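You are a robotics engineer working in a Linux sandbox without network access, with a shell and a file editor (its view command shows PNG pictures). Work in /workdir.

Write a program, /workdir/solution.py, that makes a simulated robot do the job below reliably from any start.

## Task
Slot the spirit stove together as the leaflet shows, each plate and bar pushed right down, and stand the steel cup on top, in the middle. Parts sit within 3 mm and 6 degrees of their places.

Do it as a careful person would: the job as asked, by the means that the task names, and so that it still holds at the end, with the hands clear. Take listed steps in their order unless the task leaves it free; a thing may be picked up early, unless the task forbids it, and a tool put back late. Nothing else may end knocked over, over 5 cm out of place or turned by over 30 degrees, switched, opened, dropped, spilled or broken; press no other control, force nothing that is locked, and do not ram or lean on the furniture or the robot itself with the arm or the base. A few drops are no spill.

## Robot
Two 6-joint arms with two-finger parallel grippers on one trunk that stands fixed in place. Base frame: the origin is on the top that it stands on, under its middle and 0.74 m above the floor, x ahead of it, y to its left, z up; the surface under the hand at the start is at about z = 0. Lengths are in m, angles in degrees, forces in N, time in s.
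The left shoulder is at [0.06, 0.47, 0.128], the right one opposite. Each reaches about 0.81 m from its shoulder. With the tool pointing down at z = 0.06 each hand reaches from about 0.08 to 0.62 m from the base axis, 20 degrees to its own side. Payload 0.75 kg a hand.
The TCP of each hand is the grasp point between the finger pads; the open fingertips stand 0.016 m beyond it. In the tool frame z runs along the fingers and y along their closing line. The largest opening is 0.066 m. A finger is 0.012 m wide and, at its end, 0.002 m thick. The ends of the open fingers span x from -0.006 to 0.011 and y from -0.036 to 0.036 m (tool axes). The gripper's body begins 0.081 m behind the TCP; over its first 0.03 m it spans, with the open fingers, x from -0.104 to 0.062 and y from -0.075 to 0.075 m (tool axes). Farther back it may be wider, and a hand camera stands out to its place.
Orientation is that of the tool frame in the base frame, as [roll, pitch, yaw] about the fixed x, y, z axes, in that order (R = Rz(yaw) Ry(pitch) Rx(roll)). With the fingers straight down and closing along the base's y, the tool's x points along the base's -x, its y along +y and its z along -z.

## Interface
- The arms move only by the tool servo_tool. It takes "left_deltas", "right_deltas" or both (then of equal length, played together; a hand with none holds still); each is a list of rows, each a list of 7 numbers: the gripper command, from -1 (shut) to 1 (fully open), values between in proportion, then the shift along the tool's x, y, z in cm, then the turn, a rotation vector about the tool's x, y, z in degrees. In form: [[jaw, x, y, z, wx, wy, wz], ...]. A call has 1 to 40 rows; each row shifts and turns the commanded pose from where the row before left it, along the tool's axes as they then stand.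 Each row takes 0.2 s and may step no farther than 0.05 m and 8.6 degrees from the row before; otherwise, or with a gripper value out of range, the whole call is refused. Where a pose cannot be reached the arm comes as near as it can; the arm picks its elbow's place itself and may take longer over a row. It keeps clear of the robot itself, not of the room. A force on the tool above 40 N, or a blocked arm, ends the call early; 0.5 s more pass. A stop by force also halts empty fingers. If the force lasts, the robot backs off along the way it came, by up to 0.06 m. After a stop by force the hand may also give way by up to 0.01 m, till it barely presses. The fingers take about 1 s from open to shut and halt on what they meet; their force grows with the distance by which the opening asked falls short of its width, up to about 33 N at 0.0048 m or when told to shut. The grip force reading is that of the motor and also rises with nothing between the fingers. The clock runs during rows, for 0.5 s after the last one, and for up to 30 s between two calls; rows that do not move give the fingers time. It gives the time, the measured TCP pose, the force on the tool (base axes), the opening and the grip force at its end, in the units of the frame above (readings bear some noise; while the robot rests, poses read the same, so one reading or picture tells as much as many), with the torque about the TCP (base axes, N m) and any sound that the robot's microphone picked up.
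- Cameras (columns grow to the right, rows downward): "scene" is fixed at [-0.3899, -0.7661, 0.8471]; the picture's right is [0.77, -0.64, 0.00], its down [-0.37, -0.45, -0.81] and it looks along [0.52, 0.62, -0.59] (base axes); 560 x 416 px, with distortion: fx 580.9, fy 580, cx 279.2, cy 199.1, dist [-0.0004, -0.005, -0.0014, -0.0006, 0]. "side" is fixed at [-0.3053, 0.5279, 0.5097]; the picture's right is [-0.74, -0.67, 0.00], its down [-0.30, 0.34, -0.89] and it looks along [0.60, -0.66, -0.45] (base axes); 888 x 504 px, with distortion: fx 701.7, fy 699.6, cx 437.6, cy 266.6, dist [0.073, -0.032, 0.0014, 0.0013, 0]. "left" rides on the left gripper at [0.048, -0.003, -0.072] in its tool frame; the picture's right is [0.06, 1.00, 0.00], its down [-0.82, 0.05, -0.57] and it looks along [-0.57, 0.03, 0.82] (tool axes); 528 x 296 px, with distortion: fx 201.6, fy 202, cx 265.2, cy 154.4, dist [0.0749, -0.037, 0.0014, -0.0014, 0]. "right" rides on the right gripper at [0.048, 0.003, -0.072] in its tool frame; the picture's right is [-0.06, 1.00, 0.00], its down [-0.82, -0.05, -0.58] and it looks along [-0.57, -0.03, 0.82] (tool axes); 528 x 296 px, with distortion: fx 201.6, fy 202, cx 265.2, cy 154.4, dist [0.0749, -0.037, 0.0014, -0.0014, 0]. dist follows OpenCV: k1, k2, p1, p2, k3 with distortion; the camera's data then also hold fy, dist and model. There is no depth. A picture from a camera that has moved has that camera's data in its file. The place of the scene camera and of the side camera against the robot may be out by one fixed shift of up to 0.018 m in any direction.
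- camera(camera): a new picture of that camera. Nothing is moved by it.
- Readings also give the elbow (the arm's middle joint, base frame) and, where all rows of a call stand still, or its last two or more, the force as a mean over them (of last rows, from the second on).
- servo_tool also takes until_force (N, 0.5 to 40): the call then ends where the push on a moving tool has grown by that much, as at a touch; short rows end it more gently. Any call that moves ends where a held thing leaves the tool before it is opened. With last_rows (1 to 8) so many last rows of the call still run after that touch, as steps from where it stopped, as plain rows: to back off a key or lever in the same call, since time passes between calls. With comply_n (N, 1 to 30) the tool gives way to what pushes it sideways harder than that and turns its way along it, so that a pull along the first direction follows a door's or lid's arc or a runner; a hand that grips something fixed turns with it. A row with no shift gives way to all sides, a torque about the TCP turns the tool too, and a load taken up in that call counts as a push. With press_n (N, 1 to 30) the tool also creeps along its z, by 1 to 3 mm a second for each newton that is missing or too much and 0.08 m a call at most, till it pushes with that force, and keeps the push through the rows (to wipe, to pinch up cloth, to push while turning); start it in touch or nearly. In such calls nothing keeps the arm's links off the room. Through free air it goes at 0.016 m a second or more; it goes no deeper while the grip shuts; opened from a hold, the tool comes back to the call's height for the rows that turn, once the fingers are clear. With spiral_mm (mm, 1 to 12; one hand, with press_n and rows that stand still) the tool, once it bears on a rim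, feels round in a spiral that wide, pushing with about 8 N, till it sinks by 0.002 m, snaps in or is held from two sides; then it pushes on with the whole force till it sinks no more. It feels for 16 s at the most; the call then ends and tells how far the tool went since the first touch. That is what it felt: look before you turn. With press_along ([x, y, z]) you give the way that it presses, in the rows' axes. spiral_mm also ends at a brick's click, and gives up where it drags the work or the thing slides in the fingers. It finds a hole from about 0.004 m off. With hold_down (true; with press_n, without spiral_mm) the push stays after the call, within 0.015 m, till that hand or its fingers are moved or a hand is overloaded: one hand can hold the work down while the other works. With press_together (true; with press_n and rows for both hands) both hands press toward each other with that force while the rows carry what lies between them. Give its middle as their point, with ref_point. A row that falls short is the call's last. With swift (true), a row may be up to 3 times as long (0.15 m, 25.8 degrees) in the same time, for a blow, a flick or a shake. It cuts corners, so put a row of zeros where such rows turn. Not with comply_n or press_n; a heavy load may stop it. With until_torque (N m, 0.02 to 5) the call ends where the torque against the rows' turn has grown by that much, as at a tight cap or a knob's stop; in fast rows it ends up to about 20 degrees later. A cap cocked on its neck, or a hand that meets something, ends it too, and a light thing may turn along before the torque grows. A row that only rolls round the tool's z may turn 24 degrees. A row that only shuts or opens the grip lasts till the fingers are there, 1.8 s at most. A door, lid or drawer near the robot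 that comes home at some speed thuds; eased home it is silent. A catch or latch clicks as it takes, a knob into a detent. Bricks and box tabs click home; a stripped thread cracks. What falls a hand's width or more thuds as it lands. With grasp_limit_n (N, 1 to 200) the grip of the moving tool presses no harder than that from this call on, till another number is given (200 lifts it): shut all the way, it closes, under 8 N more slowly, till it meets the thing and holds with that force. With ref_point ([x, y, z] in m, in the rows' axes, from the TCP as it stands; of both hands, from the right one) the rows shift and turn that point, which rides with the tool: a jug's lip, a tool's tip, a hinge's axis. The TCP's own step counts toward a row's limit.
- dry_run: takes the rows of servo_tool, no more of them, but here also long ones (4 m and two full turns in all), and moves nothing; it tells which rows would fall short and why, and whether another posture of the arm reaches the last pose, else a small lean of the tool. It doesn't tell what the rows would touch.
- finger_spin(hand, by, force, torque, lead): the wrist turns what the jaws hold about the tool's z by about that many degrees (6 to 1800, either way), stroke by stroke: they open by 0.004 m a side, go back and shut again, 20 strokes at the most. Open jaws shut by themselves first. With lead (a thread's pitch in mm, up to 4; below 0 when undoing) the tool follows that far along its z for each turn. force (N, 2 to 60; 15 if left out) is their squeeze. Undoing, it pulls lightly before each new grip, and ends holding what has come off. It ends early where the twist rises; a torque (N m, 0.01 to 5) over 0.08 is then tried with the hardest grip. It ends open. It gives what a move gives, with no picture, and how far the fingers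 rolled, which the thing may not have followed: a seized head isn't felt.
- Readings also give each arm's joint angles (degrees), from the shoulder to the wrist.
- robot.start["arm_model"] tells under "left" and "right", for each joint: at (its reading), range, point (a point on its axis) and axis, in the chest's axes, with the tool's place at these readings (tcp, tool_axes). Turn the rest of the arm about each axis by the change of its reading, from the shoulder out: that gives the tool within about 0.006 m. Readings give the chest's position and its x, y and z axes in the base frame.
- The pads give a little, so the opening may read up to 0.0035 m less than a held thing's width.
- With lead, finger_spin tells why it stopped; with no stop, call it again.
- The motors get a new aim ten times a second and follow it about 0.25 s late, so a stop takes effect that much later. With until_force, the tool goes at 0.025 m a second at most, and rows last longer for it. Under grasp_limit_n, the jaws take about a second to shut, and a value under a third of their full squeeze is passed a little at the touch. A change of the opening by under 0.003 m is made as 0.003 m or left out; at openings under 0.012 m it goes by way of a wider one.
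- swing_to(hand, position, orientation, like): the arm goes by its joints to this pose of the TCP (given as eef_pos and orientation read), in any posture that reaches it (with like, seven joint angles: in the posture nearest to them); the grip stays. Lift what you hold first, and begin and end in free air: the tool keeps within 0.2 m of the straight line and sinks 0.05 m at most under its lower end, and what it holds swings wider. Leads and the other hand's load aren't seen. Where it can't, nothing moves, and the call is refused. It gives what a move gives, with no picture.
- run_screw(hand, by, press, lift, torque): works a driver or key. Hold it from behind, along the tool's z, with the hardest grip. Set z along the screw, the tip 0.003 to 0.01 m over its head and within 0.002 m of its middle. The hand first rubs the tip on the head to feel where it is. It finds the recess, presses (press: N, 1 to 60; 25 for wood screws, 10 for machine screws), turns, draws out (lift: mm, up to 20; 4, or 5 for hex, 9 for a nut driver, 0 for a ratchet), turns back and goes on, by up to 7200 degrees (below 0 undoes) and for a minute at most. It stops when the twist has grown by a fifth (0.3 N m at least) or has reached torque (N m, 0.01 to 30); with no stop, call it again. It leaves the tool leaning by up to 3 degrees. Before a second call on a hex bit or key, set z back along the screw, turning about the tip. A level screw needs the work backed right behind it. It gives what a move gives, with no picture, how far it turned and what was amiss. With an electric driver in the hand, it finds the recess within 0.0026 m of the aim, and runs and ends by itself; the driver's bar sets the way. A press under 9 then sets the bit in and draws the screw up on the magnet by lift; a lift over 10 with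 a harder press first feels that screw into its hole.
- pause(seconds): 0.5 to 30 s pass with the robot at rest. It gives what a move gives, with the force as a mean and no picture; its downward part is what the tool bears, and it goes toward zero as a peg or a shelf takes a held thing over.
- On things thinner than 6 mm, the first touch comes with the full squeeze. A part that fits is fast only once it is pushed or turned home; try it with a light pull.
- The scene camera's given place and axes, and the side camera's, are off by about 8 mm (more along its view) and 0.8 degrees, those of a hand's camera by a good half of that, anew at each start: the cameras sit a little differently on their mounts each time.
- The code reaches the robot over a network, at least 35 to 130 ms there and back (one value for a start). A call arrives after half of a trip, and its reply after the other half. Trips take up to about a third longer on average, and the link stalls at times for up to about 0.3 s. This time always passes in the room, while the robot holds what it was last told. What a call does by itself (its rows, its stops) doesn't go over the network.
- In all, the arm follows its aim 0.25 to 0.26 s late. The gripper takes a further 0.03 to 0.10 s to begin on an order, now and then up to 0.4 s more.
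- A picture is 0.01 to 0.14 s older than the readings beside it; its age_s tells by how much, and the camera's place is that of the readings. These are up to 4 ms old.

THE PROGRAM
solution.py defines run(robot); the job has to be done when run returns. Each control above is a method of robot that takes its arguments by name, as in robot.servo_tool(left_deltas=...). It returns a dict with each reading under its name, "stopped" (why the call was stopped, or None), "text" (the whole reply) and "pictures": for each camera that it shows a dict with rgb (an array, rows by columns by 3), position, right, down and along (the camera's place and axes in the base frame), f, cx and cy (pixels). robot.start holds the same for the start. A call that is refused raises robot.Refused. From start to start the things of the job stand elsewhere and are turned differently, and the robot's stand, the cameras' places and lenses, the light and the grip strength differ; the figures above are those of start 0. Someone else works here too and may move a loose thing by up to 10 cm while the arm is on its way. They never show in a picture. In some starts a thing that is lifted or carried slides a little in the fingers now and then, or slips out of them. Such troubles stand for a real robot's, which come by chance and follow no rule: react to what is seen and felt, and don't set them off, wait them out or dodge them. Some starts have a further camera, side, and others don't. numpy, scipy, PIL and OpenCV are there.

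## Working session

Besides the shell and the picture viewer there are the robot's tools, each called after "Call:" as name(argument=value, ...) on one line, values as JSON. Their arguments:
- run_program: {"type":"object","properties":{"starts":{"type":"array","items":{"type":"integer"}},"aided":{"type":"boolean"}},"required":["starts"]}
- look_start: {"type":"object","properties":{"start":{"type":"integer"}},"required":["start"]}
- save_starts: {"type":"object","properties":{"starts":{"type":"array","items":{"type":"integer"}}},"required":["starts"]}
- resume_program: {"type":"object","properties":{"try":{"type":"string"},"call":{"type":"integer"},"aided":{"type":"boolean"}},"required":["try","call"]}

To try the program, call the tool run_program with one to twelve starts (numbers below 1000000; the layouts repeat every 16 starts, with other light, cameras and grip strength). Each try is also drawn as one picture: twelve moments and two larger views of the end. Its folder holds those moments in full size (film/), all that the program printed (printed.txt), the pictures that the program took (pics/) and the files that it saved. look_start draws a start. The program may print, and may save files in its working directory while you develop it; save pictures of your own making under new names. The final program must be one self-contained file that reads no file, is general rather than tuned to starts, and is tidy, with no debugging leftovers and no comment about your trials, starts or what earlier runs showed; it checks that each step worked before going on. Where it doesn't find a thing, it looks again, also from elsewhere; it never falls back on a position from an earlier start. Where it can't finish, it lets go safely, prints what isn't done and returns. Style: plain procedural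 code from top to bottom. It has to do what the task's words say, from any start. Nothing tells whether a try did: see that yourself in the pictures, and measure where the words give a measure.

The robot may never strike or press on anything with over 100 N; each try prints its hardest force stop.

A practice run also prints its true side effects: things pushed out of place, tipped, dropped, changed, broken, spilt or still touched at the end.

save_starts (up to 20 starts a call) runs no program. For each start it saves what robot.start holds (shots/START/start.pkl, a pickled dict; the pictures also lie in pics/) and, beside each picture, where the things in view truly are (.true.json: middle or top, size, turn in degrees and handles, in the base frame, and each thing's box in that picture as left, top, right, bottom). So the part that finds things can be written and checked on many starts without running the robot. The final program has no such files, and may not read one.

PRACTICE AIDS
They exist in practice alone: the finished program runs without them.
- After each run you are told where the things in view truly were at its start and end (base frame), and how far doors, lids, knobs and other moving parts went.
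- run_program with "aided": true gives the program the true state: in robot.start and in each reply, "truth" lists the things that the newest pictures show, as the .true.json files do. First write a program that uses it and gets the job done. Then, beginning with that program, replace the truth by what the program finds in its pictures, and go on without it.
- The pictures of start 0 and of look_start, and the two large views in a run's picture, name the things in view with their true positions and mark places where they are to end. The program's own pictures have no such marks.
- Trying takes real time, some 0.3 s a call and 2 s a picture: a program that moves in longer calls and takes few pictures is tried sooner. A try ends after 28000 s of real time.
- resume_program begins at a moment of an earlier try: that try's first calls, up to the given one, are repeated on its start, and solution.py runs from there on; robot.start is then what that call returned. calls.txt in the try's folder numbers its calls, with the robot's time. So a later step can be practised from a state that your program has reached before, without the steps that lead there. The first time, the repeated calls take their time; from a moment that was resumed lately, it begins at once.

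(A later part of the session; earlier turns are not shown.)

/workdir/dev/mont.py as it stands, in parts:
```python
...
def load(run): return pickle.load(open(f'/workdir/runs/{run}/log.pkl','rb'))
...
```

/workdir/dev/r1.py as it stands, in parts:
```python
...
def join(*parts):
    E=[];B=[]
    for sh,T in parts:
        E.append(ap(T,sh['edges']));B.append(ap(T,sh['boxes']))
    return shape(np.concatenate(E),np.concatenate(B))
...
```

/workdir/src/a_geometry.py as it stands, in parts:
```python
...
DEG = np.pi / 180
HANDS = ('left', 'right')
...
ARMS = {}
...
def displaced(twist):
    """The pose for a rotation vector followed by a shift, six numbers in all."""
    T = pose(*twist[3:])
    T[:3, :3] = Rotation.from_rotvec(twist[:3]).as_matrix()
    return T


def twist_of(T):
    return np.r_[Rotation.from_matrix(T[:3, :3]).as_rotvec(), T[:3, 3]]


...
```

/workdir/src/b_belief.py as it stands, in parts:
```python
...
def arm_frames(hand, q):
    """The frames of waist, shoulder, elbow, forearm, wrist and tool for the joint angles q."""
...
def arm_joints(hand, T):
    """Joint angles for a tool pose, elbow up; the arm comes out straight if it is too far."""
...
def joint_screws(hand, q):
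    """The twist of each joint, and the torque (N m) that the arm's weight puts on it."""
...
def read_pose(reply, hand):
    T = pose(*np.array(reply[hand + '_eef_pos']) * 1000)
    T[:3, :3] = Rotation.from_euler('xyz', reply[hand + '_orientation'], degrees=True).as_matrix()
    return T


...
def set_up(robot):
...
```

```bash
cd /workdir && for r in 011_start5 011_start0; do grep -n "settled" runs/$r/log.txt | cut -c1-400; awk '/plan burner/{p=1} p' runs/$r/log.txt | head -78 | cut -c1-130; done
```

```text
114: 42   60.8 settled [array([-0.2,  0.1,  0.2,  0. , -0.9,  3.7,  0. ,  0. , -0.1, -0.1, -0.9,  0. ]), array([-0. ,  0.1,  0.1, -0.8, -0.7, -0.2,  0. , -0. ,  0. ,  0.1,  0.3,  0. ])] [array([205.2,   9.2,   7. ]), array([242.9, 224. ,   8.5]), array([ 281.7, -214.2, -179.1]), array([455.1, 176.6,   0.3]), array([371.7,  70. ,   5.9]), array([ 421.4, -194.7,   -3.5])]
166: 42   60.8 settled [array([-0.2,  0.1,  0.2,  0. , -0.9,  3.7,  0. ,  0. , -0.1, -0.1, -0.9,  0. ]), array([-0. ,  0.1,  0.1, -0.8, -0.7, -0.2,  0. , -0. ,  0. ,  0.1,  0.3,  0. ])] [array([205.3,   9.2,   7. ]), array([243. , 223.9,   8.5]), array([ 281.7, -214.2, -179. ]), array([455.2, 176.7,   0.7]), array([371.7,  70.1,  10. ]), array([ 421.4, -194.6,   -3.6])]
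 42   60.8 plan burner cost 0.4 left left [ 0.  0. 16.]/0
 42   60.8 > take burner
 43   71.6   travel left q [-36.7  27.9  73.    0.1  79.8 138.8] at [451.5 177.  105.4] err [ 0.4  0.3 -1. ]
 45   72.7     fit left/burner share 0.74 len 1207 tw [ 0.  -0.2 -1.7  0.7 -0.5 -0.7] chi 1
 46   74.0     steer left z 75.4 err [ 1.2 -0.1  0.6] rot [ 0.  -0.2  0.1] Fz 5.4 w 66.1
 48   75.1     fit left/burner share 0.74 len 1446 tw [ 0.  -0.1 -0.9 -0.1 -0.  -0. ] chi 1
 49   76.2     steer left z 65.4 err [-1.2 -0.3  1.7] rot [-0.2 -0.1  0. ] Fz 5.3 w 66.1
 50   77.1     steer left z 57.4 err [-1.1  0.1 -0.8] rot [0.1 0.4 0. ] Fz 4.4 w 66.1
 51   78.1     steer left z 42.4 err [ 1.4 -0.2  0.7] rot [-0.1 -0.4 -0.1] Fz 4.9 w 66.1
 52   79.1     steer left z 31.4 err [ 0.3 -0.   0.4] rot [ 0.   0.3 -0.1] Fz 5.1 w 66.1
 53   80.6   jaws left 0 -> 54.2
 54   81.4     steer left z 36.0 err [-1.3  1.5 -4.7] rot [ 0.4  0.4 -0. ] Fz -5.2 w 54.2
 55   82.3     steer left z 45.0 err [-1.   1.3 -8.8] rot [ 0.7  0.7 -0. ] Fz -8.6 w 54.2
 56   84.3     steer left z 86.0 err [-1.3  1.3 -1. ] rot [ 0.2  0.2 -0.1] Fz -9.1 w 54.2
 56   84.3 > set_down left burner pan
 57   87.8   travel left q [-72.4  28.3  77.1   0.   75.4   6.8] at [210.1   5.8  87.5] err [4.4 0.2 3.5]
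 58   88.8     steer left z 68.0 err [ 0.3 -3.2  6.2] rot [-0.7 -0.5  0.3] Fz 5.2 w 54.2
 58   88.8 > go_and_watch right
 59   91.8   travel right q [ 73.  -31.9 131.8   0.   45.4   1.6] at [ 154.  -181.9  195.9] err [ 3.8 -0.2 -1.5]
 61   92.8     fit right/pan share 0.53 len 1775 tw [-0.2  0.   0.2  0.3  0.2 -1.4] chi 3
 61   92.8     fit right/burner share 0.59 len 322 tw [ 0.7  1.3 -0.  -0.8  1.4 -0.5] chi 1
 62   94.0     steer left z 58.2 err [-2.2  0.   0.7] rot [ 0.   0.2 -0.2] Fz 4.2 w 54.2
 63   94.8     steer left z 52.2 err [ 0.1 -0.2  1.8] rot [-0.2 -0.1  0.1] Fz 3.4 w 54.2
 65   95.8     fit right/pan share 0.54 len 1643 tw [ 0.   0.  -0.   0.3 -0.1 -0.1] chi 1
 65   95.8     fit right/burner share 0.62 len 316 tw [-0.3  0.7 -0.  -2.   0.8 -1.7] chi 2
 66   96.9     steer left z 49.7 err [ 0.2  0.  -0.2] rot [0.1 0.1 0.3] Fz 3.9 w 54.2
 68   98.0     fit right/pan share 0.53 len 1616 tw [ 0.   0.   0.2 -0.3  0.2  0.1] chi 1
 68   98.0     fit right/burner share 0.63 len 312 tw [-0.3  0.7 -0.  -3.   0.7 -2. ] chi 3
 68   98.0   offset burner [ 1.3  9.9 10.2]
 69   98.9     steer left z 49.2 err [ 0.1  0.5 -1.3] rot [ 0.3 -0.1 -0. ] Fz 4.1 w 54.2
 71  100.0     fit right/pan share 0.51 len 1616 tw [-0.   0.   0.   0.  -0.4 -0.1] chi 2
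 71  100.0     fit right/burner share 0.64 len 320 tw [ 0.  -0.  -0.  -0.3  0.8 -0.8] chi 3
 71  100.0   offset burner [1.1 9.  9.2]
 72  100.9     steer left z 48.9 err [-1.2  0.3 -0.2] rot [ 0.3  0.4 -0.1] Fz -1.1 w 54.2
 73  101.7     steer left z 45.2 err [-0.6 -0.8  1.4] rot [-0.3  0.1 -0.1] Fz 2.5 w 54.2
 74  102.4     steer left z 43.1 err [0.3 0.1 1.7] rot [-0.  -0.2  0.1] Fz 3.5 w 54.2
 75  103.2     steer left z 41.3 err [ 0.6 -0.1  0.6] rot [-0.  -0.2  0.1] Fz 5.9 w 54.2
 76  103.9     steer left z 38.4 err [1.5 0.7 2.5] rot [-0.  -0.2 -0. ] Fz 12.5 w 54.2
 77  104.7     steer left z 44.8 err [-0.1 -0.  -4. ] rot [-0.  0. -0.] Fz 4.3 w 54.2
 77  104.7   pressed at 2.5
 79  105.7     fit right/pan share 0.50 len 1602 tw [ 0.   0.  -0.   0.3  0.2  0. ] chi 1
 79  105.7     fit right/burner share 0.65 len 288 tw [ 0.9  0.6 -0.  -0.8  0.5 -0.3] chi 1
 79  105.7   offset burner [1.7 2.3 2.6]
 80  106.7     steer left z 46.7 err [-1.   1.4 -4.7] rot [ 0.4  0.3 -0. ] Fz -6.4 w 54.2
 81  107.9     steer left z 69.4 err [-0.7 -0.2 -6.3] rot [ 1.2  0.6 -0. ] Fz -9.2 w 54.2
 83  108.9     fit right/pan share 0.53 len 1703 tw [-0.   0.  -0.   0.2  0.1 -0.1] chi 0
 83  108.9     fit right/burner share 0.62 len 315 tw [ 0.1 -0.5 -0.  -0.9  0.7 -0.8] chi 1
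 84  109.9     steer left z 59.5 err [ 0.7 -1.2  0.1] rot [-0.2 -0.   0.5] Fz -1.9 w 54.2
 85  110.6     steer left z 53.5 err [0.5 0.3 2.5] rot [-0.4 -0.3  0.2] Fz -1.7 w 54.2
 87  111.7     fit right/pan share 0.55 len 1656 tw [-0.   0.  -0.  -0.  -0.2 -0.1] chi 1
 87  111.7     fit right/burner share 0.63 len 313 tw [-0.6 -0.2 -0.  -0.9  0.3 -0.9] chi 1
 88  112.6     steer left z 50.7 err [ 0.2 -0.8  5.8] rot [-0.8 -0.1 -0.3] Fz -1.0 w 54.2
 90  113.7     fit right/pan share 0.55 len 1646 tw [-0.   0.  -0.1  0.3  0.1 -0. ] chi 1
 90  113.7     fit right/burner share 0.63 len 313 tw [-0.2 -0.4 -0.  -0.7  0.2 -0.4] chi 1
 90  113.7   offset burner [ 1.6 17.6 18.3]
 91  114.6     steer left z 49.7 err [-0.3 -0.1  2.6] rot [-0.2  0.1  0.1] Fz -1.3 w 54.2
 93  115.6     fit right/pan share 0.54 len 1626 tw [ 0.   0.   0.1 -0.   0.1  0. ] chi 0
 93  115.6     fit right/burner share 0.65 len 315 tw [ 0.2 -0.6 -0.   0.1  0.5 -0.5] chi 1
 93  115.6   offset burner [ 0.4 12.5 12.6]
 94  116.5     steer left z 47.8 err [ 0.3 -0.6  1.8] rot [-0.  -0.   0.2] Fz 3.5 w 54.2
 95  117.3     steer left z 46.1 err [-0.1  0.2 -0.5] rot [ 0.1 -0.1 -0. ] Fz 3.8 w 54.2
 96  118.1     steer left z 42.1 err [-0.7  0.   0.7] rot [-0. -0. -0.] Fz 7.2 w 54.2
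 97  118.8     steer left z 39.3 err [-0.2  0.5  2.7] rot [-0.  -0.  -0.1] Fz 10.1 w 54.2
 98  119.6     steer left z 38.5 err [-0.   0.9  3. ] rot [-0.  -0.  -0.2] Fz 15.5 w 54.2
 99  120.3     steer left z 46.6 err [ 0.1  0.2 -5.3] rot [-0.   0.1  0.1] Fz 5.1 w 54.2
 99  120.3   pressed at 2.7
101  121.4     fit right/pan share 0.51 len 1610 tw [0.  0.  0.1 0.1 0.1 0.1] chi 0
101  121.4     fit right/burner share 0.64 len 303 tw [-1.2  0.5 -0.  -1.8  0.1 -0.7] chi 3
101  121.4   offset burner [1.6 2.4 2.6]
102  122.3     steer left z 47.2 err [ 0.  -0.5 -3.2] rot [ 0.1 -0.   0.4] Fz -1.8 w 54.2
103  123.4     steer left z 69.9 err [ -0.7   2.1 -10.7] rot [ 1.2  0.3 -0.1] Fz -9.0 w 54.2
105  124.5     fit right/pan share 0.54 len 1685 tw [-0. -0. -0.  0. -0. -0.] chi 0
105  124.5     fit right/burner share 0.66 len 308 tw [-0.  -1.4 -0.  -1.   0.4 -1.4] chi 4
106  125.4     steer left z 60.0 err [ 0.1 -0.1  0.4] rot [ 0.4  0.  -0.1] Fz -3.8 w 54.2
107  126.2     steer left z 54.0 err [ 0.2 -1.5  3.2] rot [-0.6 -0.2  0.4] Fz -1.9 w 54.2
109  127.2     fit right/pan share 0.54 len 1639 tw [-0.  -0.   0.1  0.   0.  -0. ] chi 0
109  127.2     fit right/burner share 0.62 len 312 tw [-0.2 -1.3 -0.  -0.1  0.4 -0.9] chi 2
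110  128.2     steer left z 51.1 err [-0.1  0.1  4.5] rot [-0.6 -0.1 -0. ] Fz 0.9 w 54.2
115: 42   61.8 settled [array([ 2.4, -1. ,  0.5, -6.5,  1.4, -0.2,  0. ,  0. , -0.1, -0.5, -0.1,  0. ]), array([ 1.8,  0.3,  0.1, -4.2, -1.2, -0. ,  0. ,  0. , -0. ,  0.5,  1.2,  0. ])] [array([312.5, -61.4, 162. ]), array([189.5, 214.1, -13.9]), array([ 218. , -238.6, -172.9]), array([480.6, 207. ,   0.5]), array([393.2,  63.1,  -2.3]), array([ 457.4, -212.1,    1. ])]
164: 42   61.8 settled [array([ 2.4, -0.8,  0.3, -6.5,  1.4, -0.1,  0. ,  0. , -0.1, -0.5,  0. ,  0. ]), array([ 1.7,  0.2,  0.1, -4.2, -1.2,  0. ,  0. ,  0. ,  0. ,  0.4,  1.2,  0. ])] [array([312.7, -61.8, 161.9]), array([190. , 213.9, -14. ]), array([ 217.9, -238.8, -173. ]), array([481. , 206.3,   0.9]), array([393.5,  62.6,  -3.9]), array([ 457.4, -212.7,    0.7])]
 42   61.8 plan burner cost 0.4 left left [ 0.  0. 17.]/15
 42   61.8 > take burner
 43   73.0   travel left q [-34.8  19.6  88.8   7.4  56.1  -3.7] at [472.7 210.5 105.6] err [-2.5  1.1 -1.6]
 45   74.1     fit left/burner share 0.61 len 1171 tw [ 0.2 -0.2 -1.9  0.8 -0.3  1.5] chi 8
 46   75.4     steer left z 76.1 err [2.2 0.6 3. ] rot [-0.2 -0.4  0.5] Fz 5.6 w 66.0
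 48   76.5     fit left/burner share 0.60 len 1339 tw [ 0.  -0.1  1.6  0.4 -0.   0.6] chi 6
 49   77.6     steer left z 66.1 err [ 0.4 -0.9  0.5] rot [ 0.1  0.2 -0.2] Fz 6.0 w 66.0
 50   78.6     steer left z 58.1 err [-0.2 -0.1 -0.8] rot [-0.  -0.2 -0.1] Fz 5.9 w 66.0
 51   79.5     steer left z 43.6 err [-1.5  1.   1.4] rot [0.2 0.2 0.1] Fz 4.2 w 66.0
 52   80.5     steer left z 33.1 err [ 0.9 -0.1  0. ] rot [-0.  -0.1  0.3] Fz 5.6 w 66.0
 53   81.3     steer left z 33.1 err [ 0.7 -0.4 -0.5] rot [ 0.  -0.1  0. ] Fz 4.9 w 66.0
 54   82.9   jaws left 0 -> 54.4
 55   83.7     steer left z 37.2 err [-1.5  0.3 -4. ] rot [ 0.3  0.6 -0. ] Fz -5.5 w 54.4
 56   84.6     steer left z 46.2 err [-1.6  0.5 -9.1] rot [ 0.6  0.9 -0.2] Fz -10.0 w 54.4
 57   86.6     steer left z 87.2 err [-0.1 -0.4  0.1] rot [-0.1 -0.  -0.3] Fz -9.6 w 54.4
 57   86.6 > set_down left burner pan
 58   89.6   travel left q [-67.3  40.8  57.3   7.3  65.6  -1.9] at [314.2 -61.6  92.1] err [0.8 0.6 7.3]
 59   90.6     steer left z 69.4 err [-1.2 -2.3  3. ] rot [-0.2 -0.6 -0. ] Fz 4.9 w 54.4
 59   90.6 > go_and_watch right
 60   93.5   travel right q [ 53.8 -23.6 133.    8.6  36.   -7.3] at [ 243.9 -187.5  159.6] err [ 3.   3.  -2.3]
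 62   94.6     fit right/pan share 0.72 len 2293 tw [ 0.6  0.  -0.1  0.9  2.9 -3.1] chi 6
 62   94.6     fit right/burner share 0.73 len 317 tw [ 0.1  0.1 -0.  -1.6  1.4  0.3] chi 2
 63   95.8     steer left z 58.9 err [1.5 1.  0.6] rot [-0.2 -0.4  0.2] Fz 4.5 w 54.4
 64   96.5     steer left z 52.9 err [-0.4  1.3 -2.2] rot [ 0.3  0.2 -0.2] Fz -0.5 w 54.4
 66   97.6     fit right/pan share 0.73 len 2097 tw [ 0.   0.   0.1  0.4 -0.3 -0.1] chi 3
 66   97.6     fit right/burner share 0.74 len 316 tw [-0.8  0.4 -0.  -1.1  0.9 -1.7] chi 5
 67   98.6     steer left z 50.4 err [ 1.5  1.1 -1.7] rot [ 0.1  0.3 -0.1] Fz 1.7 w 54.4
 69   99.6     fit right/pan share 0.73 len 2085 tw [ 0.   0.   0.  -0.  -0.1 -0.2] chi 1
 69   99.6     fit right/burner share 0.74 len 320 tw [ 0.6  0.8 -0.  -0.1  0.   0.4] chi 2
 69   99.6   offset burner [ 1.8 10.1 10.5]
 70  100.7     steer left z 49.3 err [ 1.5  0.2 -1.4] rot [ 0.3 -0.  -0.1] Fz -0.3 w 54.4
 72  101.7     fit right/pan share 0.73 len 2082 tw [ 0.   0.  -0.1 -0.1 -0.2 -0.1] chi 1
 72  101.7     fit right/burner share 0.77 len 318 tw [ 0.2  0.8 -0.  -0.5  0.   0.3] chi 1
 72  101.7   offset burner [ 1.5  9.6 10. ]
 73  102.9     steer left z 48.7 err [ 0.8 -0.2 -3.8] rot [ 0.2 -0.2  0.6] Fz -1.1 w 54.4
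 74  103.8     steer left z 41.4 err [0.  0.2 0.3] rot [ 0.1 -0.2  0.3] Fz -0.5 w 54.4
 75  104.6     steer left z 38.2 err [0.1 0.2 3.4] rot [-0.1  0.  -0.2] Fz -2.4 w 54.4
 76  105.4     steer left z 38.1 err [0.3 0.1 3.6] rot [-0.2 -0.  -0.1] Fz 1.3 w 54.4
 77  106.1     steer left z 38.2 err [0.3 0.1 3.5] rot [-0.3 -0.1 -0.2] Fz 7.5 w 54.4
 78  106.9     steer left z 50.4 err [-0.4  0.3 -8.7] rot [0.1 0.1 0.1] Fz -5.5 w 54.4
 78  106.9   pressed at 3.5
 80  107.9     fit right/pan share 0.71 len 2062 tw [ 0.   0.  -0.  -0.1  0.  -0.2] chi 1
 80  107.9     fit right/burner share 0.72 len 287 tw [ 0.3 -0.4  0.   0.5 -0.1  0.1] chi 1
 80  107.9   offset burner [0.5 3.8 4. ]
 81  108.9     steer left z 47.9 err [-1.3 -0.5 -2.2] rot [ 0.2 -0.  -0.3] Fz -6.8 w 54.4
 82  109.9     steer left z 69.2 err [-1.3  0.5 -8.4] rot [0.7 0.2 0.2] Fz -9.4 w 54.4
 84  110.9     fit right/pan share 0.75 len 2163 tw [-0.  -0.   0.1  0.2 -0.1 -0. ] chi 1
 84  110.9     fit right/burner share 0.75 len 309 tw [-0.4  0.5 -0.  -0.7  0.6  0.5] chi 8
 85  111.9     steer left z 59.1 err [ 1.  -1.4  3.1] rot [-0.1 -0.1 -0.1] Fz -1.0 w 54.4
 86  112.7     steer left z 53.1 err [-0.1  1.3 -0.3] rot [-0.1 -0.1 -0.1] Fz -1.9 w 54.4
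 88  113.8     fit right/pan share 0.75 len 2120 tw [ 0.  -0.  -0.  -0.1  0.3 -0.3] chi 3
 88  113.8     fit right/burner share 0.76 len 320 tw [-0.   0.9 -0.  -0.6  0.  -0.2] chi 2
 89  114.7     steer left z 50.1 err [ 1.3 -1.2  8. ] rot [-0.4 -0.2  0.2] Fz -3.2 w 54.4
 91  115.8     fit right/pan share 0.75 len 2155 tw [ 0.  -0.  -0.  -0.  -0.1 -0.1] chi 1
 91  115.8     fit right/burner share 0.72 len 316 tw [ 0.1  0.4 -0.  -0.2  0.4 -0.1] chi 1
 91  115.8   offset burner [ 2.4 20.1 20.5]
 92  116.8     steer left z 49.1 err [ 0.3 -0.9  4.4] rot [-0.5 -0.2  0. ] Fz 3.0 w 54.4
 94  117.9     fit right/pan share 0.75 len 2105 tw [ 0.   0.   0.   0.  -0.1 -0.1] chi 0
 94  117.9     fit right/burner share 0.77 len 317 tw [-0.2  0.2  0.  -0.4 -0.1 -0.4] chi 2
 94  117.9   offset burner [ 1.1 13.4 13.7]
 95  118.9     steer left z 48.7 err [0.8 0.2 2.2] rot [-0.2 -0.4 -0.1] Fz 4.0 w 54.4
 96  119.6     steer left z 47.4 err [-0.4  0.2  0.5] rot [ 0.  -0.3 -0.2] Fz 4.6 w 54.4
 97  120.4     steer left z 44.4 err [-1.2 -0.4  0.7] rot [-0.2  0.1  0.1] Fz 4.9 w 54.4
 98  121.2     steer left z 41.6 err [ 1.   1.4 -0.6] rot [0.2 0.2 0.2] Fz 2.5 w 54.4
 99  121.9     steer left z 37.5 err [1.2 1.3 3.5] rot [ 0.3  0.  -0.3] Fz 9.5 w 54.4
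100  122.7     steer left z 37.5 err [1.9 1.  3.1] rot [ 0.3 -0.2 -0.2] Fz 9.7 w 54.4
101  123.4     steer left z 37.1 err [2.7 0.4 2.2] rot [-0.1 -0.4  0.2] Fz 17.0 w 54.1
102  124.2     steer left z 46.2 err [-0.1 -0.1 -7. ] rot [-0.   0.1  0.1] Fz 3.8 w 54.1
102  124.2   pressed at 1.2
104  125.3     fit right/pan share 0.72 len 2039 tw [-0.   0.1 -0.  -0.5  0.5  0.1] chi 6
104  125.3     fit right/burner share 0.75 len 272 tw [-0.3 -1.8 -0.  -1.1  0.2  0.7] chi 64
104  125.3   offset burner [3.3 0.9 2.4]
105  126.3     steer left z 44.4 err [-0.  -0.9 -1.9] rot [-0.2 -0.1  0.5] Fz -1.1 w 54.1
106  127.5     steer left z 68.4 err [ -5.7  -1.5 -12. ] rot [ 1.1  0.7 -0.4] Fz -7.8 w 54.1
108  128.5     fit right/pan share 0.73 len 2131 tw [-0.   0.   0.  -0.   0.1  0.2] chi 1
108  128.5     fit right/burner share 0.72 len 297 tw [-0.3 -0.6 -0.  -0.4  0.5 -0.4] chi 2
109  129.5     steer left z 58.7 err [-0.6 -0.3 -3.2] rot [ 0.2  0.2 -0.1] Fz -2.3 w 54.1
110  130.3     steer left z 52.7 err [-0.   0.6  0.8] rot [ 0.2  0.2 -0.1] Fz -1.0 w 54.1
```

```bash
cd /workdir && export OMP_NUM_THREADS=1 OPENBLAS_NUM_THREADS=1; cat > dev/t6.py <<'EOF'
import pickle,numpy as np,sys,glob
exec(''.join(open(f'/workdir/src/{f}.py').read() for f in('a_geometry','b_belief')))
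np.set_printoptions(precision=2,suppress=True,linewidth=200)
def steps(run):
    start,rec=pickle.load(open(run+'/rec.pkl','rb'))
    class R: pass
    r=R();r.start=start;set_up(r);last=start;out=[]
    def tau(o,h):
        T=read_pose(o,h);q=arm_joints(h,T);S,w=joint_screws(h,q)
        F=np.array(o[h+'_force']);M=np.array(o[h+'_wrist_torque'])+np.cross(T[:3,3]/1000,F)
        return q,-(S[:3].T@M+S[3:].T@F/1000),w
    for i,(n,k,o) in enumerate(rec):
        if 'left_eef_pos' not in o: continue
        for h in HANDS:
            if h+'_deltas' in k:
                D=np.eye(4)
                for row in k[h+'_deltas']: D=D@displaced(np.r_[np.array(row[4:])*DEG,np.array(row[1:4])*10])
                q0,t0,w=tau(last,h);q1,t1,w=tau(o,h)
                out.append(dict(i=i+1,h=h,q0=q0,q1=q1,t0=t0,t1=t1,w=w,D=D,n=len(k[h+'_deltas']),T0=read_pose(last,h),T1=read_pose(o,h),A=dict(ARMS[h])))
        last=o
    return out
if __name__=='__main__':
  for run in sys.argv[1:]:
    S=steps(run)
    S=[s for s in S if norm(s['D'][:3,3])<30 and norm(twist_of(s['D'])[:3])<5*DEG]
    K=np.ones(6)*1e9
    for it in range(4):
        X=np.array([s['t1']-s['t0'] for s in S])
        Y=np.array([(arm_joints(s['h'],arm_frames(s['h'],s['q0']+s['t0']/K*DEG)[-1]@s['D'])-s['t0']/K*DEG-s['q1'])/DEG for s in S])
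        c=(X*Y).sum(0)/(X*X).sum(0);K=1/c
    print(run,len(S),'K Nm/deg',K,'\n resid deg',(Y-X*c).std(0),'sd Y',Y.std(0))
    for s,x,y in list(zip(S,X,Y))[:45]: print(s['i'],'dq',(s['q1']-s['q0'])/DEG,'defl',s['t1']/K,'res',y-x*c)
EOF
python3 dev/t6.py runs/011_start5 runs/011_start0
```

```text
runs/011_start5 55 K Nm/deg [ 11.98   9.1   11.76   2.83 -14.4    1.31] 
 resid deg [0.08 0.61 0.29 0.19 0.35 0.23] sd Y [0.09 0.68 0.44 0.2  0.37 0.23]
49 dq [ 0.06  0.18  1.31 -0.43 -1.45  0.79] defl [ 0.06  0.26  0.18  0.06 -0.02 -0.02] res [ 0.11  0.36 -0.28 -0.19  0.09  0.09]
50 dq [ 0.06  0.99  0.4  -0.02 -0.9   0.07] defl [0.05 0.19 0.06 0.12 0.03 0.04] res [ 0.02 -0.05  0.15  0.31 -0.3  -0.06]
51 dq [ 0.03  0.9   1.15  0.3  -2.73  0.03] defl [-0.    0.25  0.16  0.04 -0.01  0.03] res [ 0.04 -0.04  0.01 -0.09  0.25 -0.01]
52 dq [ 0.05  1.02  0.53 -0.32 -1.02  0.17] defl [ 0.02  0.26  0.14 -0.03 -0.   -0.04] res [-0.09 -0.17  0.38 -0.03 -0.43 -0.13]
53 dq [ 0.01  0.07  0.06 -0.02 -0.27  0.01] defl [-0.01  0.65  0.55 -0.05 -0.13  0.04] res [ 0.02 -0.47 -0.46  0.04  0.4  -0.08]
54 dq [ 0.02 -0.02 -0.02  0.07  0.6   0.  ] defl [ 0.   -0.31 -0.29  0.02  0.08 -0.01] res [-0.04 -0.5   0.   -0.14  0.25  0.04]
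55 dq [-0.02 -0.03 -0.95  0.05  1.4  -0.03] defl [-0.01 -0.41 -0.13 -0.05 -0.05 -0.03] res [ 0.   -0.91 -0.21 -0.06  0.21  0.04]
58 dq [-0.05  0.83  1.23 -1.3  -2.52 -0.14] defl [ 0.    0.26  0.15 -0.02 -0.01  0.01] res [ 0.26  1.09  0.69 -0.5  -0.28  0.72]
62 dq [ 0.26 -0.01  2.71 -1.21 -2.96  1.26] defl [ 0.04  0.22  0.2   0.04 -0.04 -0.  ] res [ 0.12  0.04 -0.11  0.13 -0.13 -0.14]
63 dq [ 0.15  0.28  0.51  0.27 -1.13 -0.24] defl [ 0.05  0.16  0.11  0.12 -0.01 -0.  ] res [ 0.01  0.29  0.04  0.09  0.02 -0.04]
66 dq [-0.03  0.48 -0.04  0.01 -0.34 -0.24] defl [0.01 0.18 0.1  0.06 0.   0.03] res [-0.14 -0.07  0.24  0.06 -0.22  0.2 ]
69 dq [-0.16  0.01  0.04  0.31 -0.19  0.03] defl [-0.02  0.2   0.15 -0.03 -0.02  0.02] res [ 0.08 -0.16  0.02 -0.13 -0.08  0.26]
72 dq [ 0.01  0.08 -0.39 -0.51  0.56  0.09] defl [ 0.03 -0.15 -0.36 -0.    0.17  0.01] res [-0.03  0.24  0.22  0.01 -0.31 -0.41]
73 dq [-0.02 -0.02  0.46  0.13 -1.07 -0.06] defl [ 0.    0.14  0.17  0.06 -0.05  0.05] res [ 0.06 -0.14 -0.    0.33  0.01 -0.21]
74 dq [-0.    0.13  0.15  0.35 -0.11 -0.33] defl [0.   0.17 0.08 0.05 0.01 0.03] res [ 0.04  0.15  0.13 -0.18 -0.17  0.2 ]
75 dq [ 0.03  0.27  0.13 -0.   -0.4   0.03] defl [ 0.05  0.31  0.21  0.12 -0.03  0.01] res [-0.04 -0.1  -0.08 -0.25  0.05  0.17]
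76 dq [ 0.13 -0.01  0.23 -0.   -0.21  0.24] defl [-0.01  0.65  0.34 -0.04 -0.02 -0.06] res [-0.06 -0.06 -0.11 -0.03 -0.22 -0.01]
77 dq [-0.01 -0.01  0.01  0.   -0.   -0.01] defl [ 0.02  0.23  0.02 -0.    0.03 -0.03] res [-0.02  0.13  0.   -0.04  0.57 -0.02]
80 dq [-0.01 -0.04 -0.17 -0.59  0.69  0.21] defl [ 0.01 -0.35 -0.25 -0.03  0.05 -0.  ] res [-0.   -0.85 -0.57 -0.03  0.52  0.  ]
81 dq [ 0.02 -0.63 -3.19 -0.07  4.64 -0.05] defl [ 0.02 -0.44 -0.17  0.07 -0.04  0.01] res [-0.05 -1.18  0.83  0.41 -0.82 -0.31]
84 dq [ 0.01 -0.32  1.39  0.14 -2.41 -0.5 ] defl [-0.02  0.02  0.46  0.03 -0.27  0.01] res [-0.01 -0.57  0.14 -0.02 -0.01  0.45]
85 dq [-0.03 -0.25  1.18  0.16 -1.25  0.23] defl [-0.05  0.01  0.36 -0.04 -0.21  0.05] res [ 0.04  0.53 -0.31 -0.11  0.33  0.35]
88 dq [ 0.    0.03 -0.2  -0.27 -0.19  0.41] defl [-0.02 -0.2  -0.46 -0.07  0.24 -0.01] res [-0.05  2.06  0.21 -0.05 -0.31 -0.35]
91 dq [-0.01  0.66 -0.26  0.01  0.4  -0.42] defl [ 0.   -0.15 -0.38 -0.02  0.18 -0.03] res [-0.02  0.17  0.01  0.35  0.14 -0.14]
94 dq [-0.03  0.24 -0.07  0.12 -0.09 -0.18] defl [-0.05  0.17  0.09 -0.04  0.    0.02] res [ 0.06 -0.32  0.3   0.01 -0.39  0.12]
95 dq [-0.06  0.18  0.5   0.12 -0.6   0.1 ] defl [-0.04  0.19  0.13 -0.02 -0.01  0.04] res [ 0.05 -0.05 -0.09 -0.17  0.06  0.21]
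96 dq [-0.02  0.16  0.3  -0.12 -0.55  0.04] defl [-0.01  0.38  0.21 -0.02 -0.01  0.  ] res [ 0.18 -0.08 -0.12 -0.26 -0.01  0.09]
97 dq [ 0.06 -0.    0.17 -0.   -0.17  0.17] defl [-0.03  0.5   0.22 -0.07  0.02 -0.04] res [ 0.04  0.2  -0.02  0.02 -0.31 -0.08]
98 dq [ 0.04 -0.02  0.14 -0.   -0.12  0.14] defl [ 0.01  0.8   0.38  0.01  0.   -0.1 ] res [-0.06  0.11 -0.25 -0.1  -0.26 -0.18]
99 dq [ 0.06 -0.01  0.05 -0.11 -0.03  0.  ] defl [-0.01  0.22 -0.08 -0.04  0.1  -0.08] res [-0.05  0.2   0.02  0.17  0.73 -0.04]
102 dq [-0.23  0.17 -0.86  0.35  0.74 -0.87] defl [-0.03 -0.21 -0.45 -0.03  0.21 -0.02] res [-0.08  0.08 -0.06  0.14  0.44  0.2 ]
106 dq [-0.01 -0.03 -0.06  0.01 -0.62 -0.01] defl [ 0.04 -0.12  0.31  0.09 -0.21 -0.01] res [ 0.04 -0.52  0.51 -0.11 -0.71 -0.24]
107 dq [-0.03 -0.19  0.98 -0.02 -1.8  -0.51] defl [-0.03 -0.    0.38 -0.09 -0.22 -0.04] res [ 0.12  0.25 -0.05 -0.12  0.3   0.48]
110 dq [-0.01 -0.06  0.32  0.12 -0.07  0.35] defl [ 0.01  0.07  0.01  0.06 -0.    0.05] res [-0.01  1.68  0.01  0.26  0.28  0.04]
113 dq [ 0.01  0.32 -0.38 -0.08  0.27  0.03] defl [ 0.01 -0.18 -0.46  0.03  0.22  0.03] res [-0.    0.61 -0.07  0.09 -0.18 -0.07]
114 dq [ 0.    0.1   0.13 -0.   -0.23  0.  ] defl [ 0.01 -0.03 -0.22  0.05  0.14  0.05] res [-0.01  0.14 -0.34  0.05  0.22 -0.09]
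115 dq [-0.02  0.65 -0.36  0.18  0.3  -0.09] defl [ 0.02 -0.14 -0.35  0.04  0.19  0.03] res [ 0.01 -0.15  0.51 -0.11 -0.43  0.04]
116 dq [ 0.04  0.27  0.01 -0.03 -0.48  0.05] defl [-0.01  0.1  -0.01  0.01  0.05  0.01] res [-0.   -0.48  0.33 -0.06 -0.34 -0.  ]
117 dq [-0.    0.04  0.75 -0.03 -0.99  0.12] defl [-0.01  0.45  0.35  0.04 -0.08 -0.03] res [-0.02 -0.46 -0.27 -0.09  0.29 -0.09]
118 dq [-0.02 -0.34  0.62  0.04 -0.78  0.07] defl [ 0.02  0.71  0.56  0.09 -0.14 -0.06] res [-0.03  0.27 -0.43 -0.16  0.4  -0.17]
119 dq [ 0.04  0.05 -0.11 -0.05  0.47 -0.05] defl [ 0.    0.05  0.03  0.   -0.02  0.02] res [-0.02  0.19  0.2   0.14  0.3  -0.04]
122 dq [-0.02 -0.   -0.06 -0.06  1.27 -0.41] defl [ 0.   -0.28 -0.37 -0.05  0.13 -0.04] res [-0.17  0.21 -0.45  0.   -0.03  0.12]
126 dq [-0.03 -0.21  1.13 -0.03 -1.93 -0.  ] defl [-0.03 -0.02  0.44  0.   -0.26  0.03] res [ 0.01 -0.4   0.25  0.18 -0.34 -0.41]
127 dq [-0.12 -0.    1.24  0.36 -1.79 -0.73] defl [-0.01  0.16  0.29  0.03 -0.12  0.03] res [ 0.1   1.34 -0.22 -0.18  0.44  0.54]
130 dq [-0.01  0.05 -0.07  0.01  0.12  0.39] defl [ 0.01 -0.03 -0.13  0.03  0.06  0.03] res [ 0.2   0.74 -0.29 -0.49  0.25  0.3 ]
runs/011_start0 58 K Nm/deg [ 20.76  25.23  18.33   3.31 -23.82   0.79] 
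 resid deg [0.13 0.57 0.38 0.25 0.43 0.3 ] sd Y [0.13 0.59 0.47 0.26 0.44 0.31]
49 dq [-0.34  1.1   0.43  0.34 -0.92 -1.21] defl [-0.01  0.12  0.15 -0.04 -0.03  0.06] res [ 0.04 -0.25  0.55  0.07 -0.56 -0.49]
50 dq [-0.02  0.32  1.52  0.23 -2.33 -0.32] defl [ 0.    0.11  0.15 -0.05 -0.03 -0.04] res [ 0.17  0.07 -0.31 -0.1   0.47  0.13]
51 dq [ 0.02  1.02  0.83  0.09 -1.33 -0.27] defl [-0.01  0.07  0.03 -0.03  0.01 -0.01] res [ 0.05  0.3   0.04 -0.17 -0.53  0.21]
52 dq [ 0.06  1.3   0.43 -0.03 -2.14 -0.14] defl [-0.01  0.11  0.14 -0.03 -0.03  0.08] res [-0.01 -0.14  0.05 -0.33  0.05  0.4 ]
53 dq [-0.05  0.03  0.06  0.06 -0.11  0.18] defl [ 0.01  0.1   0.13 -0.05 -0.03 -0.08] res [ 0.02 -0.12  0.11 -0.13  0.13  0.3 ]
54 dq [ 0.02 -0.01  0.12 -0.09 -0.2  -0.04] defl [-0.01  0.13  0.16 -0.02 -0.03  0.07] res [ 0.01 -0.02 -0.15  0.05  0.2  -0.11]
55 dq [-0.05  0.01 -0.36 -0.06  1.06 -0.  ] defl [-0.02 -0.13 -0.25  0.    0.07 -0.06] res [ 0.06 -1.3  -0.04  0.04 -0.08  0.16]
56 dq [ 0.02 -0.21 -0.57 -0.04  1.16  0.27] defl [-0.02 -0.19 -0.15  0.02  0.01 -0.  ] res [ 0.03 -1.   -0.06  0.05  0.02 -0.25]
59 dq [-0.02  1.2   1.62 -0.89 -2.88  0.28] defl [ 0.01  0.11  0.14 -0.05 -0.04  0.  ] res [ 0.45 -0.19  0.38 -0.47 -0.12  0.39]
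63 dq [ 0.3   0.42  1.53 -0.15 -1.97  0.03] defl [ 0.02  0.1   0.13 -0.03 -0.03 -0.  ] res [-0.08  0.32 -0.51 -0.31  0.49  0.18]
64 dq [-0.01  0.71  0.3  -0.51 -0.35  0.5 ] defl [-0.01 -0.04 -0.17 -0.    0.09 -0.04] res [-0.15  0.07  0.07  0.19 -0.17 -0.27]
67 dq [ 0.02  0.02  0.22  0.46 -0.74 -0.19] defl [-0.05  0.04  0.05 -0.08 -0.01 -0.01] res [-0.24 -0.25 -0.18  0.65  0.03 -0.66]
70 dq [-0.06 -0.01  0.22  0.13 -0.51 -0.08] defl [ 0.01  0.04  0.25 -0.09 -0.14 -0.11] res [-0.14 -1.46  0.21  0.01 -0.13 -0.15]
73 dq [-0.2   0.    0.65  0.45 -0.94 -1.11] defl [ 0.    0.04  0.29 -0.04 -0.17  0.11] res [ 0.12 -0.45  0.04 -0.43  0.25  0.64]
74 dq [-0.   -0.07  0.77 -0.15 -0.84  0.27] defl [-0.01  0.05  0.29 -0.09 -0.16  0.04] res [ 0.21  0.04 -0.03 -0.48 -0.03  0.76]
75 dq [ 0.14 -0.05  0.12 -0.45 -0.15  0.84] defl [ 0.02 -0.03  0.05 -0.02 -0.05 -0.08] res [-0.08  0.38  0.36  0.09 -0.44 -0.21]
76 dq [-0.   -0.04  0.07  0.04 -0.12 -0.14] defl [-0.03  0.05  0.13 -0.1  -0.06 -0.04] res [-0.01  0.26 -0.04  0.19 -0.21 -0.22]
77 dq [ 0.01 -0.08  0.17 -0.03 -0.2   0.1 ] defl [-0.02  0.21  0.33 -0.08 -0.11  0.03] res [-0.07  0.25 -0.32  0.12  0.05 -0.36]
78 dq [-0.   -0.02  0.02 -0.09  0.1  -0.04] defl [-0.03 -0.14 -0.2  -0.04  0.06 -0.07] res [ 0.01 -0.14 -0.25  0.06  1.    0.16]
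81 dq [-0.2   0.06 -0.9   0.31  1.15 -0.14] defl [-0.03 -0.17 -0.21  0.03  0.06 -0.01] res [ 0.06 -0.15 -0.42  0.15  0.34 -0.33]
82 dq [-0.02 -0.59 -1.95  0.17  3.12 -0.52] defl [ 0.01 -0.21 -0.18  0.08  0.02  0.  ] res [ 0.26 -0.68 -0.22 -0.53  0.23  0.41]
85 dq [ 0.16 -0.06  0.2  -0.28 -1.02  0.65] defl [ 0.07  0.04  0.34  0.02 -0.2  -0.02] res [-0.11 -0.37  0.85  0.17 -0.63 -0.01]
86 dq [ 0.   -0.21  2.23  0.08 -2.03 -0.07] defl [ 0.04  0.03  0.34  0.   -0.2   0.03] res [-0.13  0.4  -0.8   0.29  0.57 -0.38]
89 dq [ 0.    0.06 -1.1   0.08  0.58 -0.36] defl [-0.04 -0.12 -0.33  0.03  0.16  0.01] res [ 0.03  1.6   0.92 -0.09 -1.06  0.13]
92 dq [-0.03  0.02  0.94 -0.17 -1.    0.34] defl [ 0.    0.07  0.12 -0.05 -0.04 -0.02] res [-0.04  0.19  0.12 -0.12  0.27  0.17]
95 dq [-0.01 -0.07  0.3   0.46 -0.22 -0.18] defl [ 0.    0.1   0.14 -0.   -0.04  0.04] res [ 0.01  0.3  -0.18 -0.02  0.18 -0.25]
96 dq [-0.11  0.18  0.21  0.03 -0.19 -0.04] defl [ 0.    0.11  0.14 -0.07 -0.04 -0.05] res [ 0.11  0.18 -0.27 -0.41  0.18  0.11]
97 dq [ 0.03  0.18  0.23 -0.42 -0.47 -0.18] defl [ 0.    0.11  0.13 -0.08 -0.03 -0.11] res [ 0.2   0.18 -0.22  0.19  0.2   0.25]
98 dq [ 0.26  0.43 -0.08  0.03  0.12  0.25] defl [-0.03  0.01 -0.2   0.02  0.12  0.04] res [-0.15  0.03  0.41  0.29 -0.46 -0.05]
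99 dq [-0.    0.    0.01  0.07 -0.07  0.43] defl [-0.01  0.19  0.11 -0.03  0.02 -0.02] res [-0.32 -0.01  0.1   0.14 -0.74 -0.6 ]
100 dq [-0.03  0.09 -0.08  0.25 -0.11 -0.18] defl [-0.06  0.14 -0.12 -0.07  0.15 -0.1 ] res [-0.1   0.14  0.71 -0.12 -0.86 -0.25]
101 dq [ 0.   -0.04  0.41  0.16 -0.83 -0.47] defl [-0.05  0.38  0.28 -0.17 -0.01  0.03] res [-0.16 -0.09 -0.3  -0.22  0.2   0.01]
102 dq [ 0.01  0.02 -0.03 -0.09  0.02 -0.03] defl [-0.08  0.04 -0.15 -0.16  0.11 -0.12] res [ 0.03 -0.11 -0.12  0.1   0.88  0.2 ]
105 dq [-0.38  1.69 -4.1   0.17  4.32 -0.62] defl [-0.11 -0.1  -0.36 -0.08  0.19  0.05] res [ 0.14  0.02 -0.43 -0.2   0.7   0.45]
109 dq [ 0.39 -0.15  0.79  0.32 -1.26 -0.01] defl [ 0.05  0.01  0.31  0.04 -0.21 -0.  ] res [-0.03 -0.57  0.12  0.35 -0.07 -0.29]
110 dq [ 0.08 -0.04  0.46  0.01 -0.43  0.02] defl [ 0.02  0.05  0.34 -0.03 -0.21 -0.01] res [-0.02 -0.09  0.28  0.2  -0.51 -0.15]
113 dq [-0.04 -0.1   1.05  0.44 -1.52 -0.43] defl [ 0.01  0.04  0.34 -0.06 -0.21  0.  ] res [-0.11 -0.04 -0.01 -0.2   0.06  0.19]
116 dq [-0.02 -0.39  1.19 -0.32 -1.02  0.2 ] defl [ 0.03  0.03  0.34 -0.06 -0.21 -0.05] res [-0.06  0.43 -1.05  0.04  0.88  0.16]
119 dq [-0.02 -0.02 -0.81  0.34  0.81  0.12] defl [-0.06 -0.16 -0.33  0.01  0.14  0.02] res [ 0.1   1.7   0.03  0.03 -0.12 -0.19]
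120 dq [-0.05  0.03 -0.17  0.05  0.01 -0.56] defl [-0.03 -0.15 -0.36  0.04  0.17 -0.01] res [ 0.03  0.36  0.07 -0.48 -0.03  0.3 ]
121 dq [ 0.02  0.01 -0.06 -0.52 -0.01  0.46] defl [-0.02 -0.02 -0.09 -0.04  0.06 -0.07] res [ 0.02  0.2  -0.23  0.39  0.21  0.02]
122 dq [-0.02  0.04 -0.04  0.28  0.09  0.06] defl [-0.02 -0.03 -0.14  0.05  0.08  0.03] res [ 0.05  0.29  0.11 -0.06  0.01 -0.18]
123 dq [ 0.06  0.18  0.05 -0.1   0.07  0.01] defl [ 0.01  0.04 -0.02 -0.02  0.04 -0.04] res [-0.03  0.05 -0.1   0.19 -0.03 -0.04]
124 dq [ 0.02  0.47 -0.04  0.09 -0.04  0.07] defl [-0.04 -0.04 -0.16 -0.01  0.09  0.07] res [ 0.03 -0.16  0.43  0.03 -0.41 -0.3 ]
125 dq [ 0.03  0.04  0.16 -0.01 -0.51  0.06] defl [ 0.02  0.11  0.13 -0.01 -0.03 -0.02] res [-0.12 -0.18  0.27  0.06 -0.42 -0.18]
```

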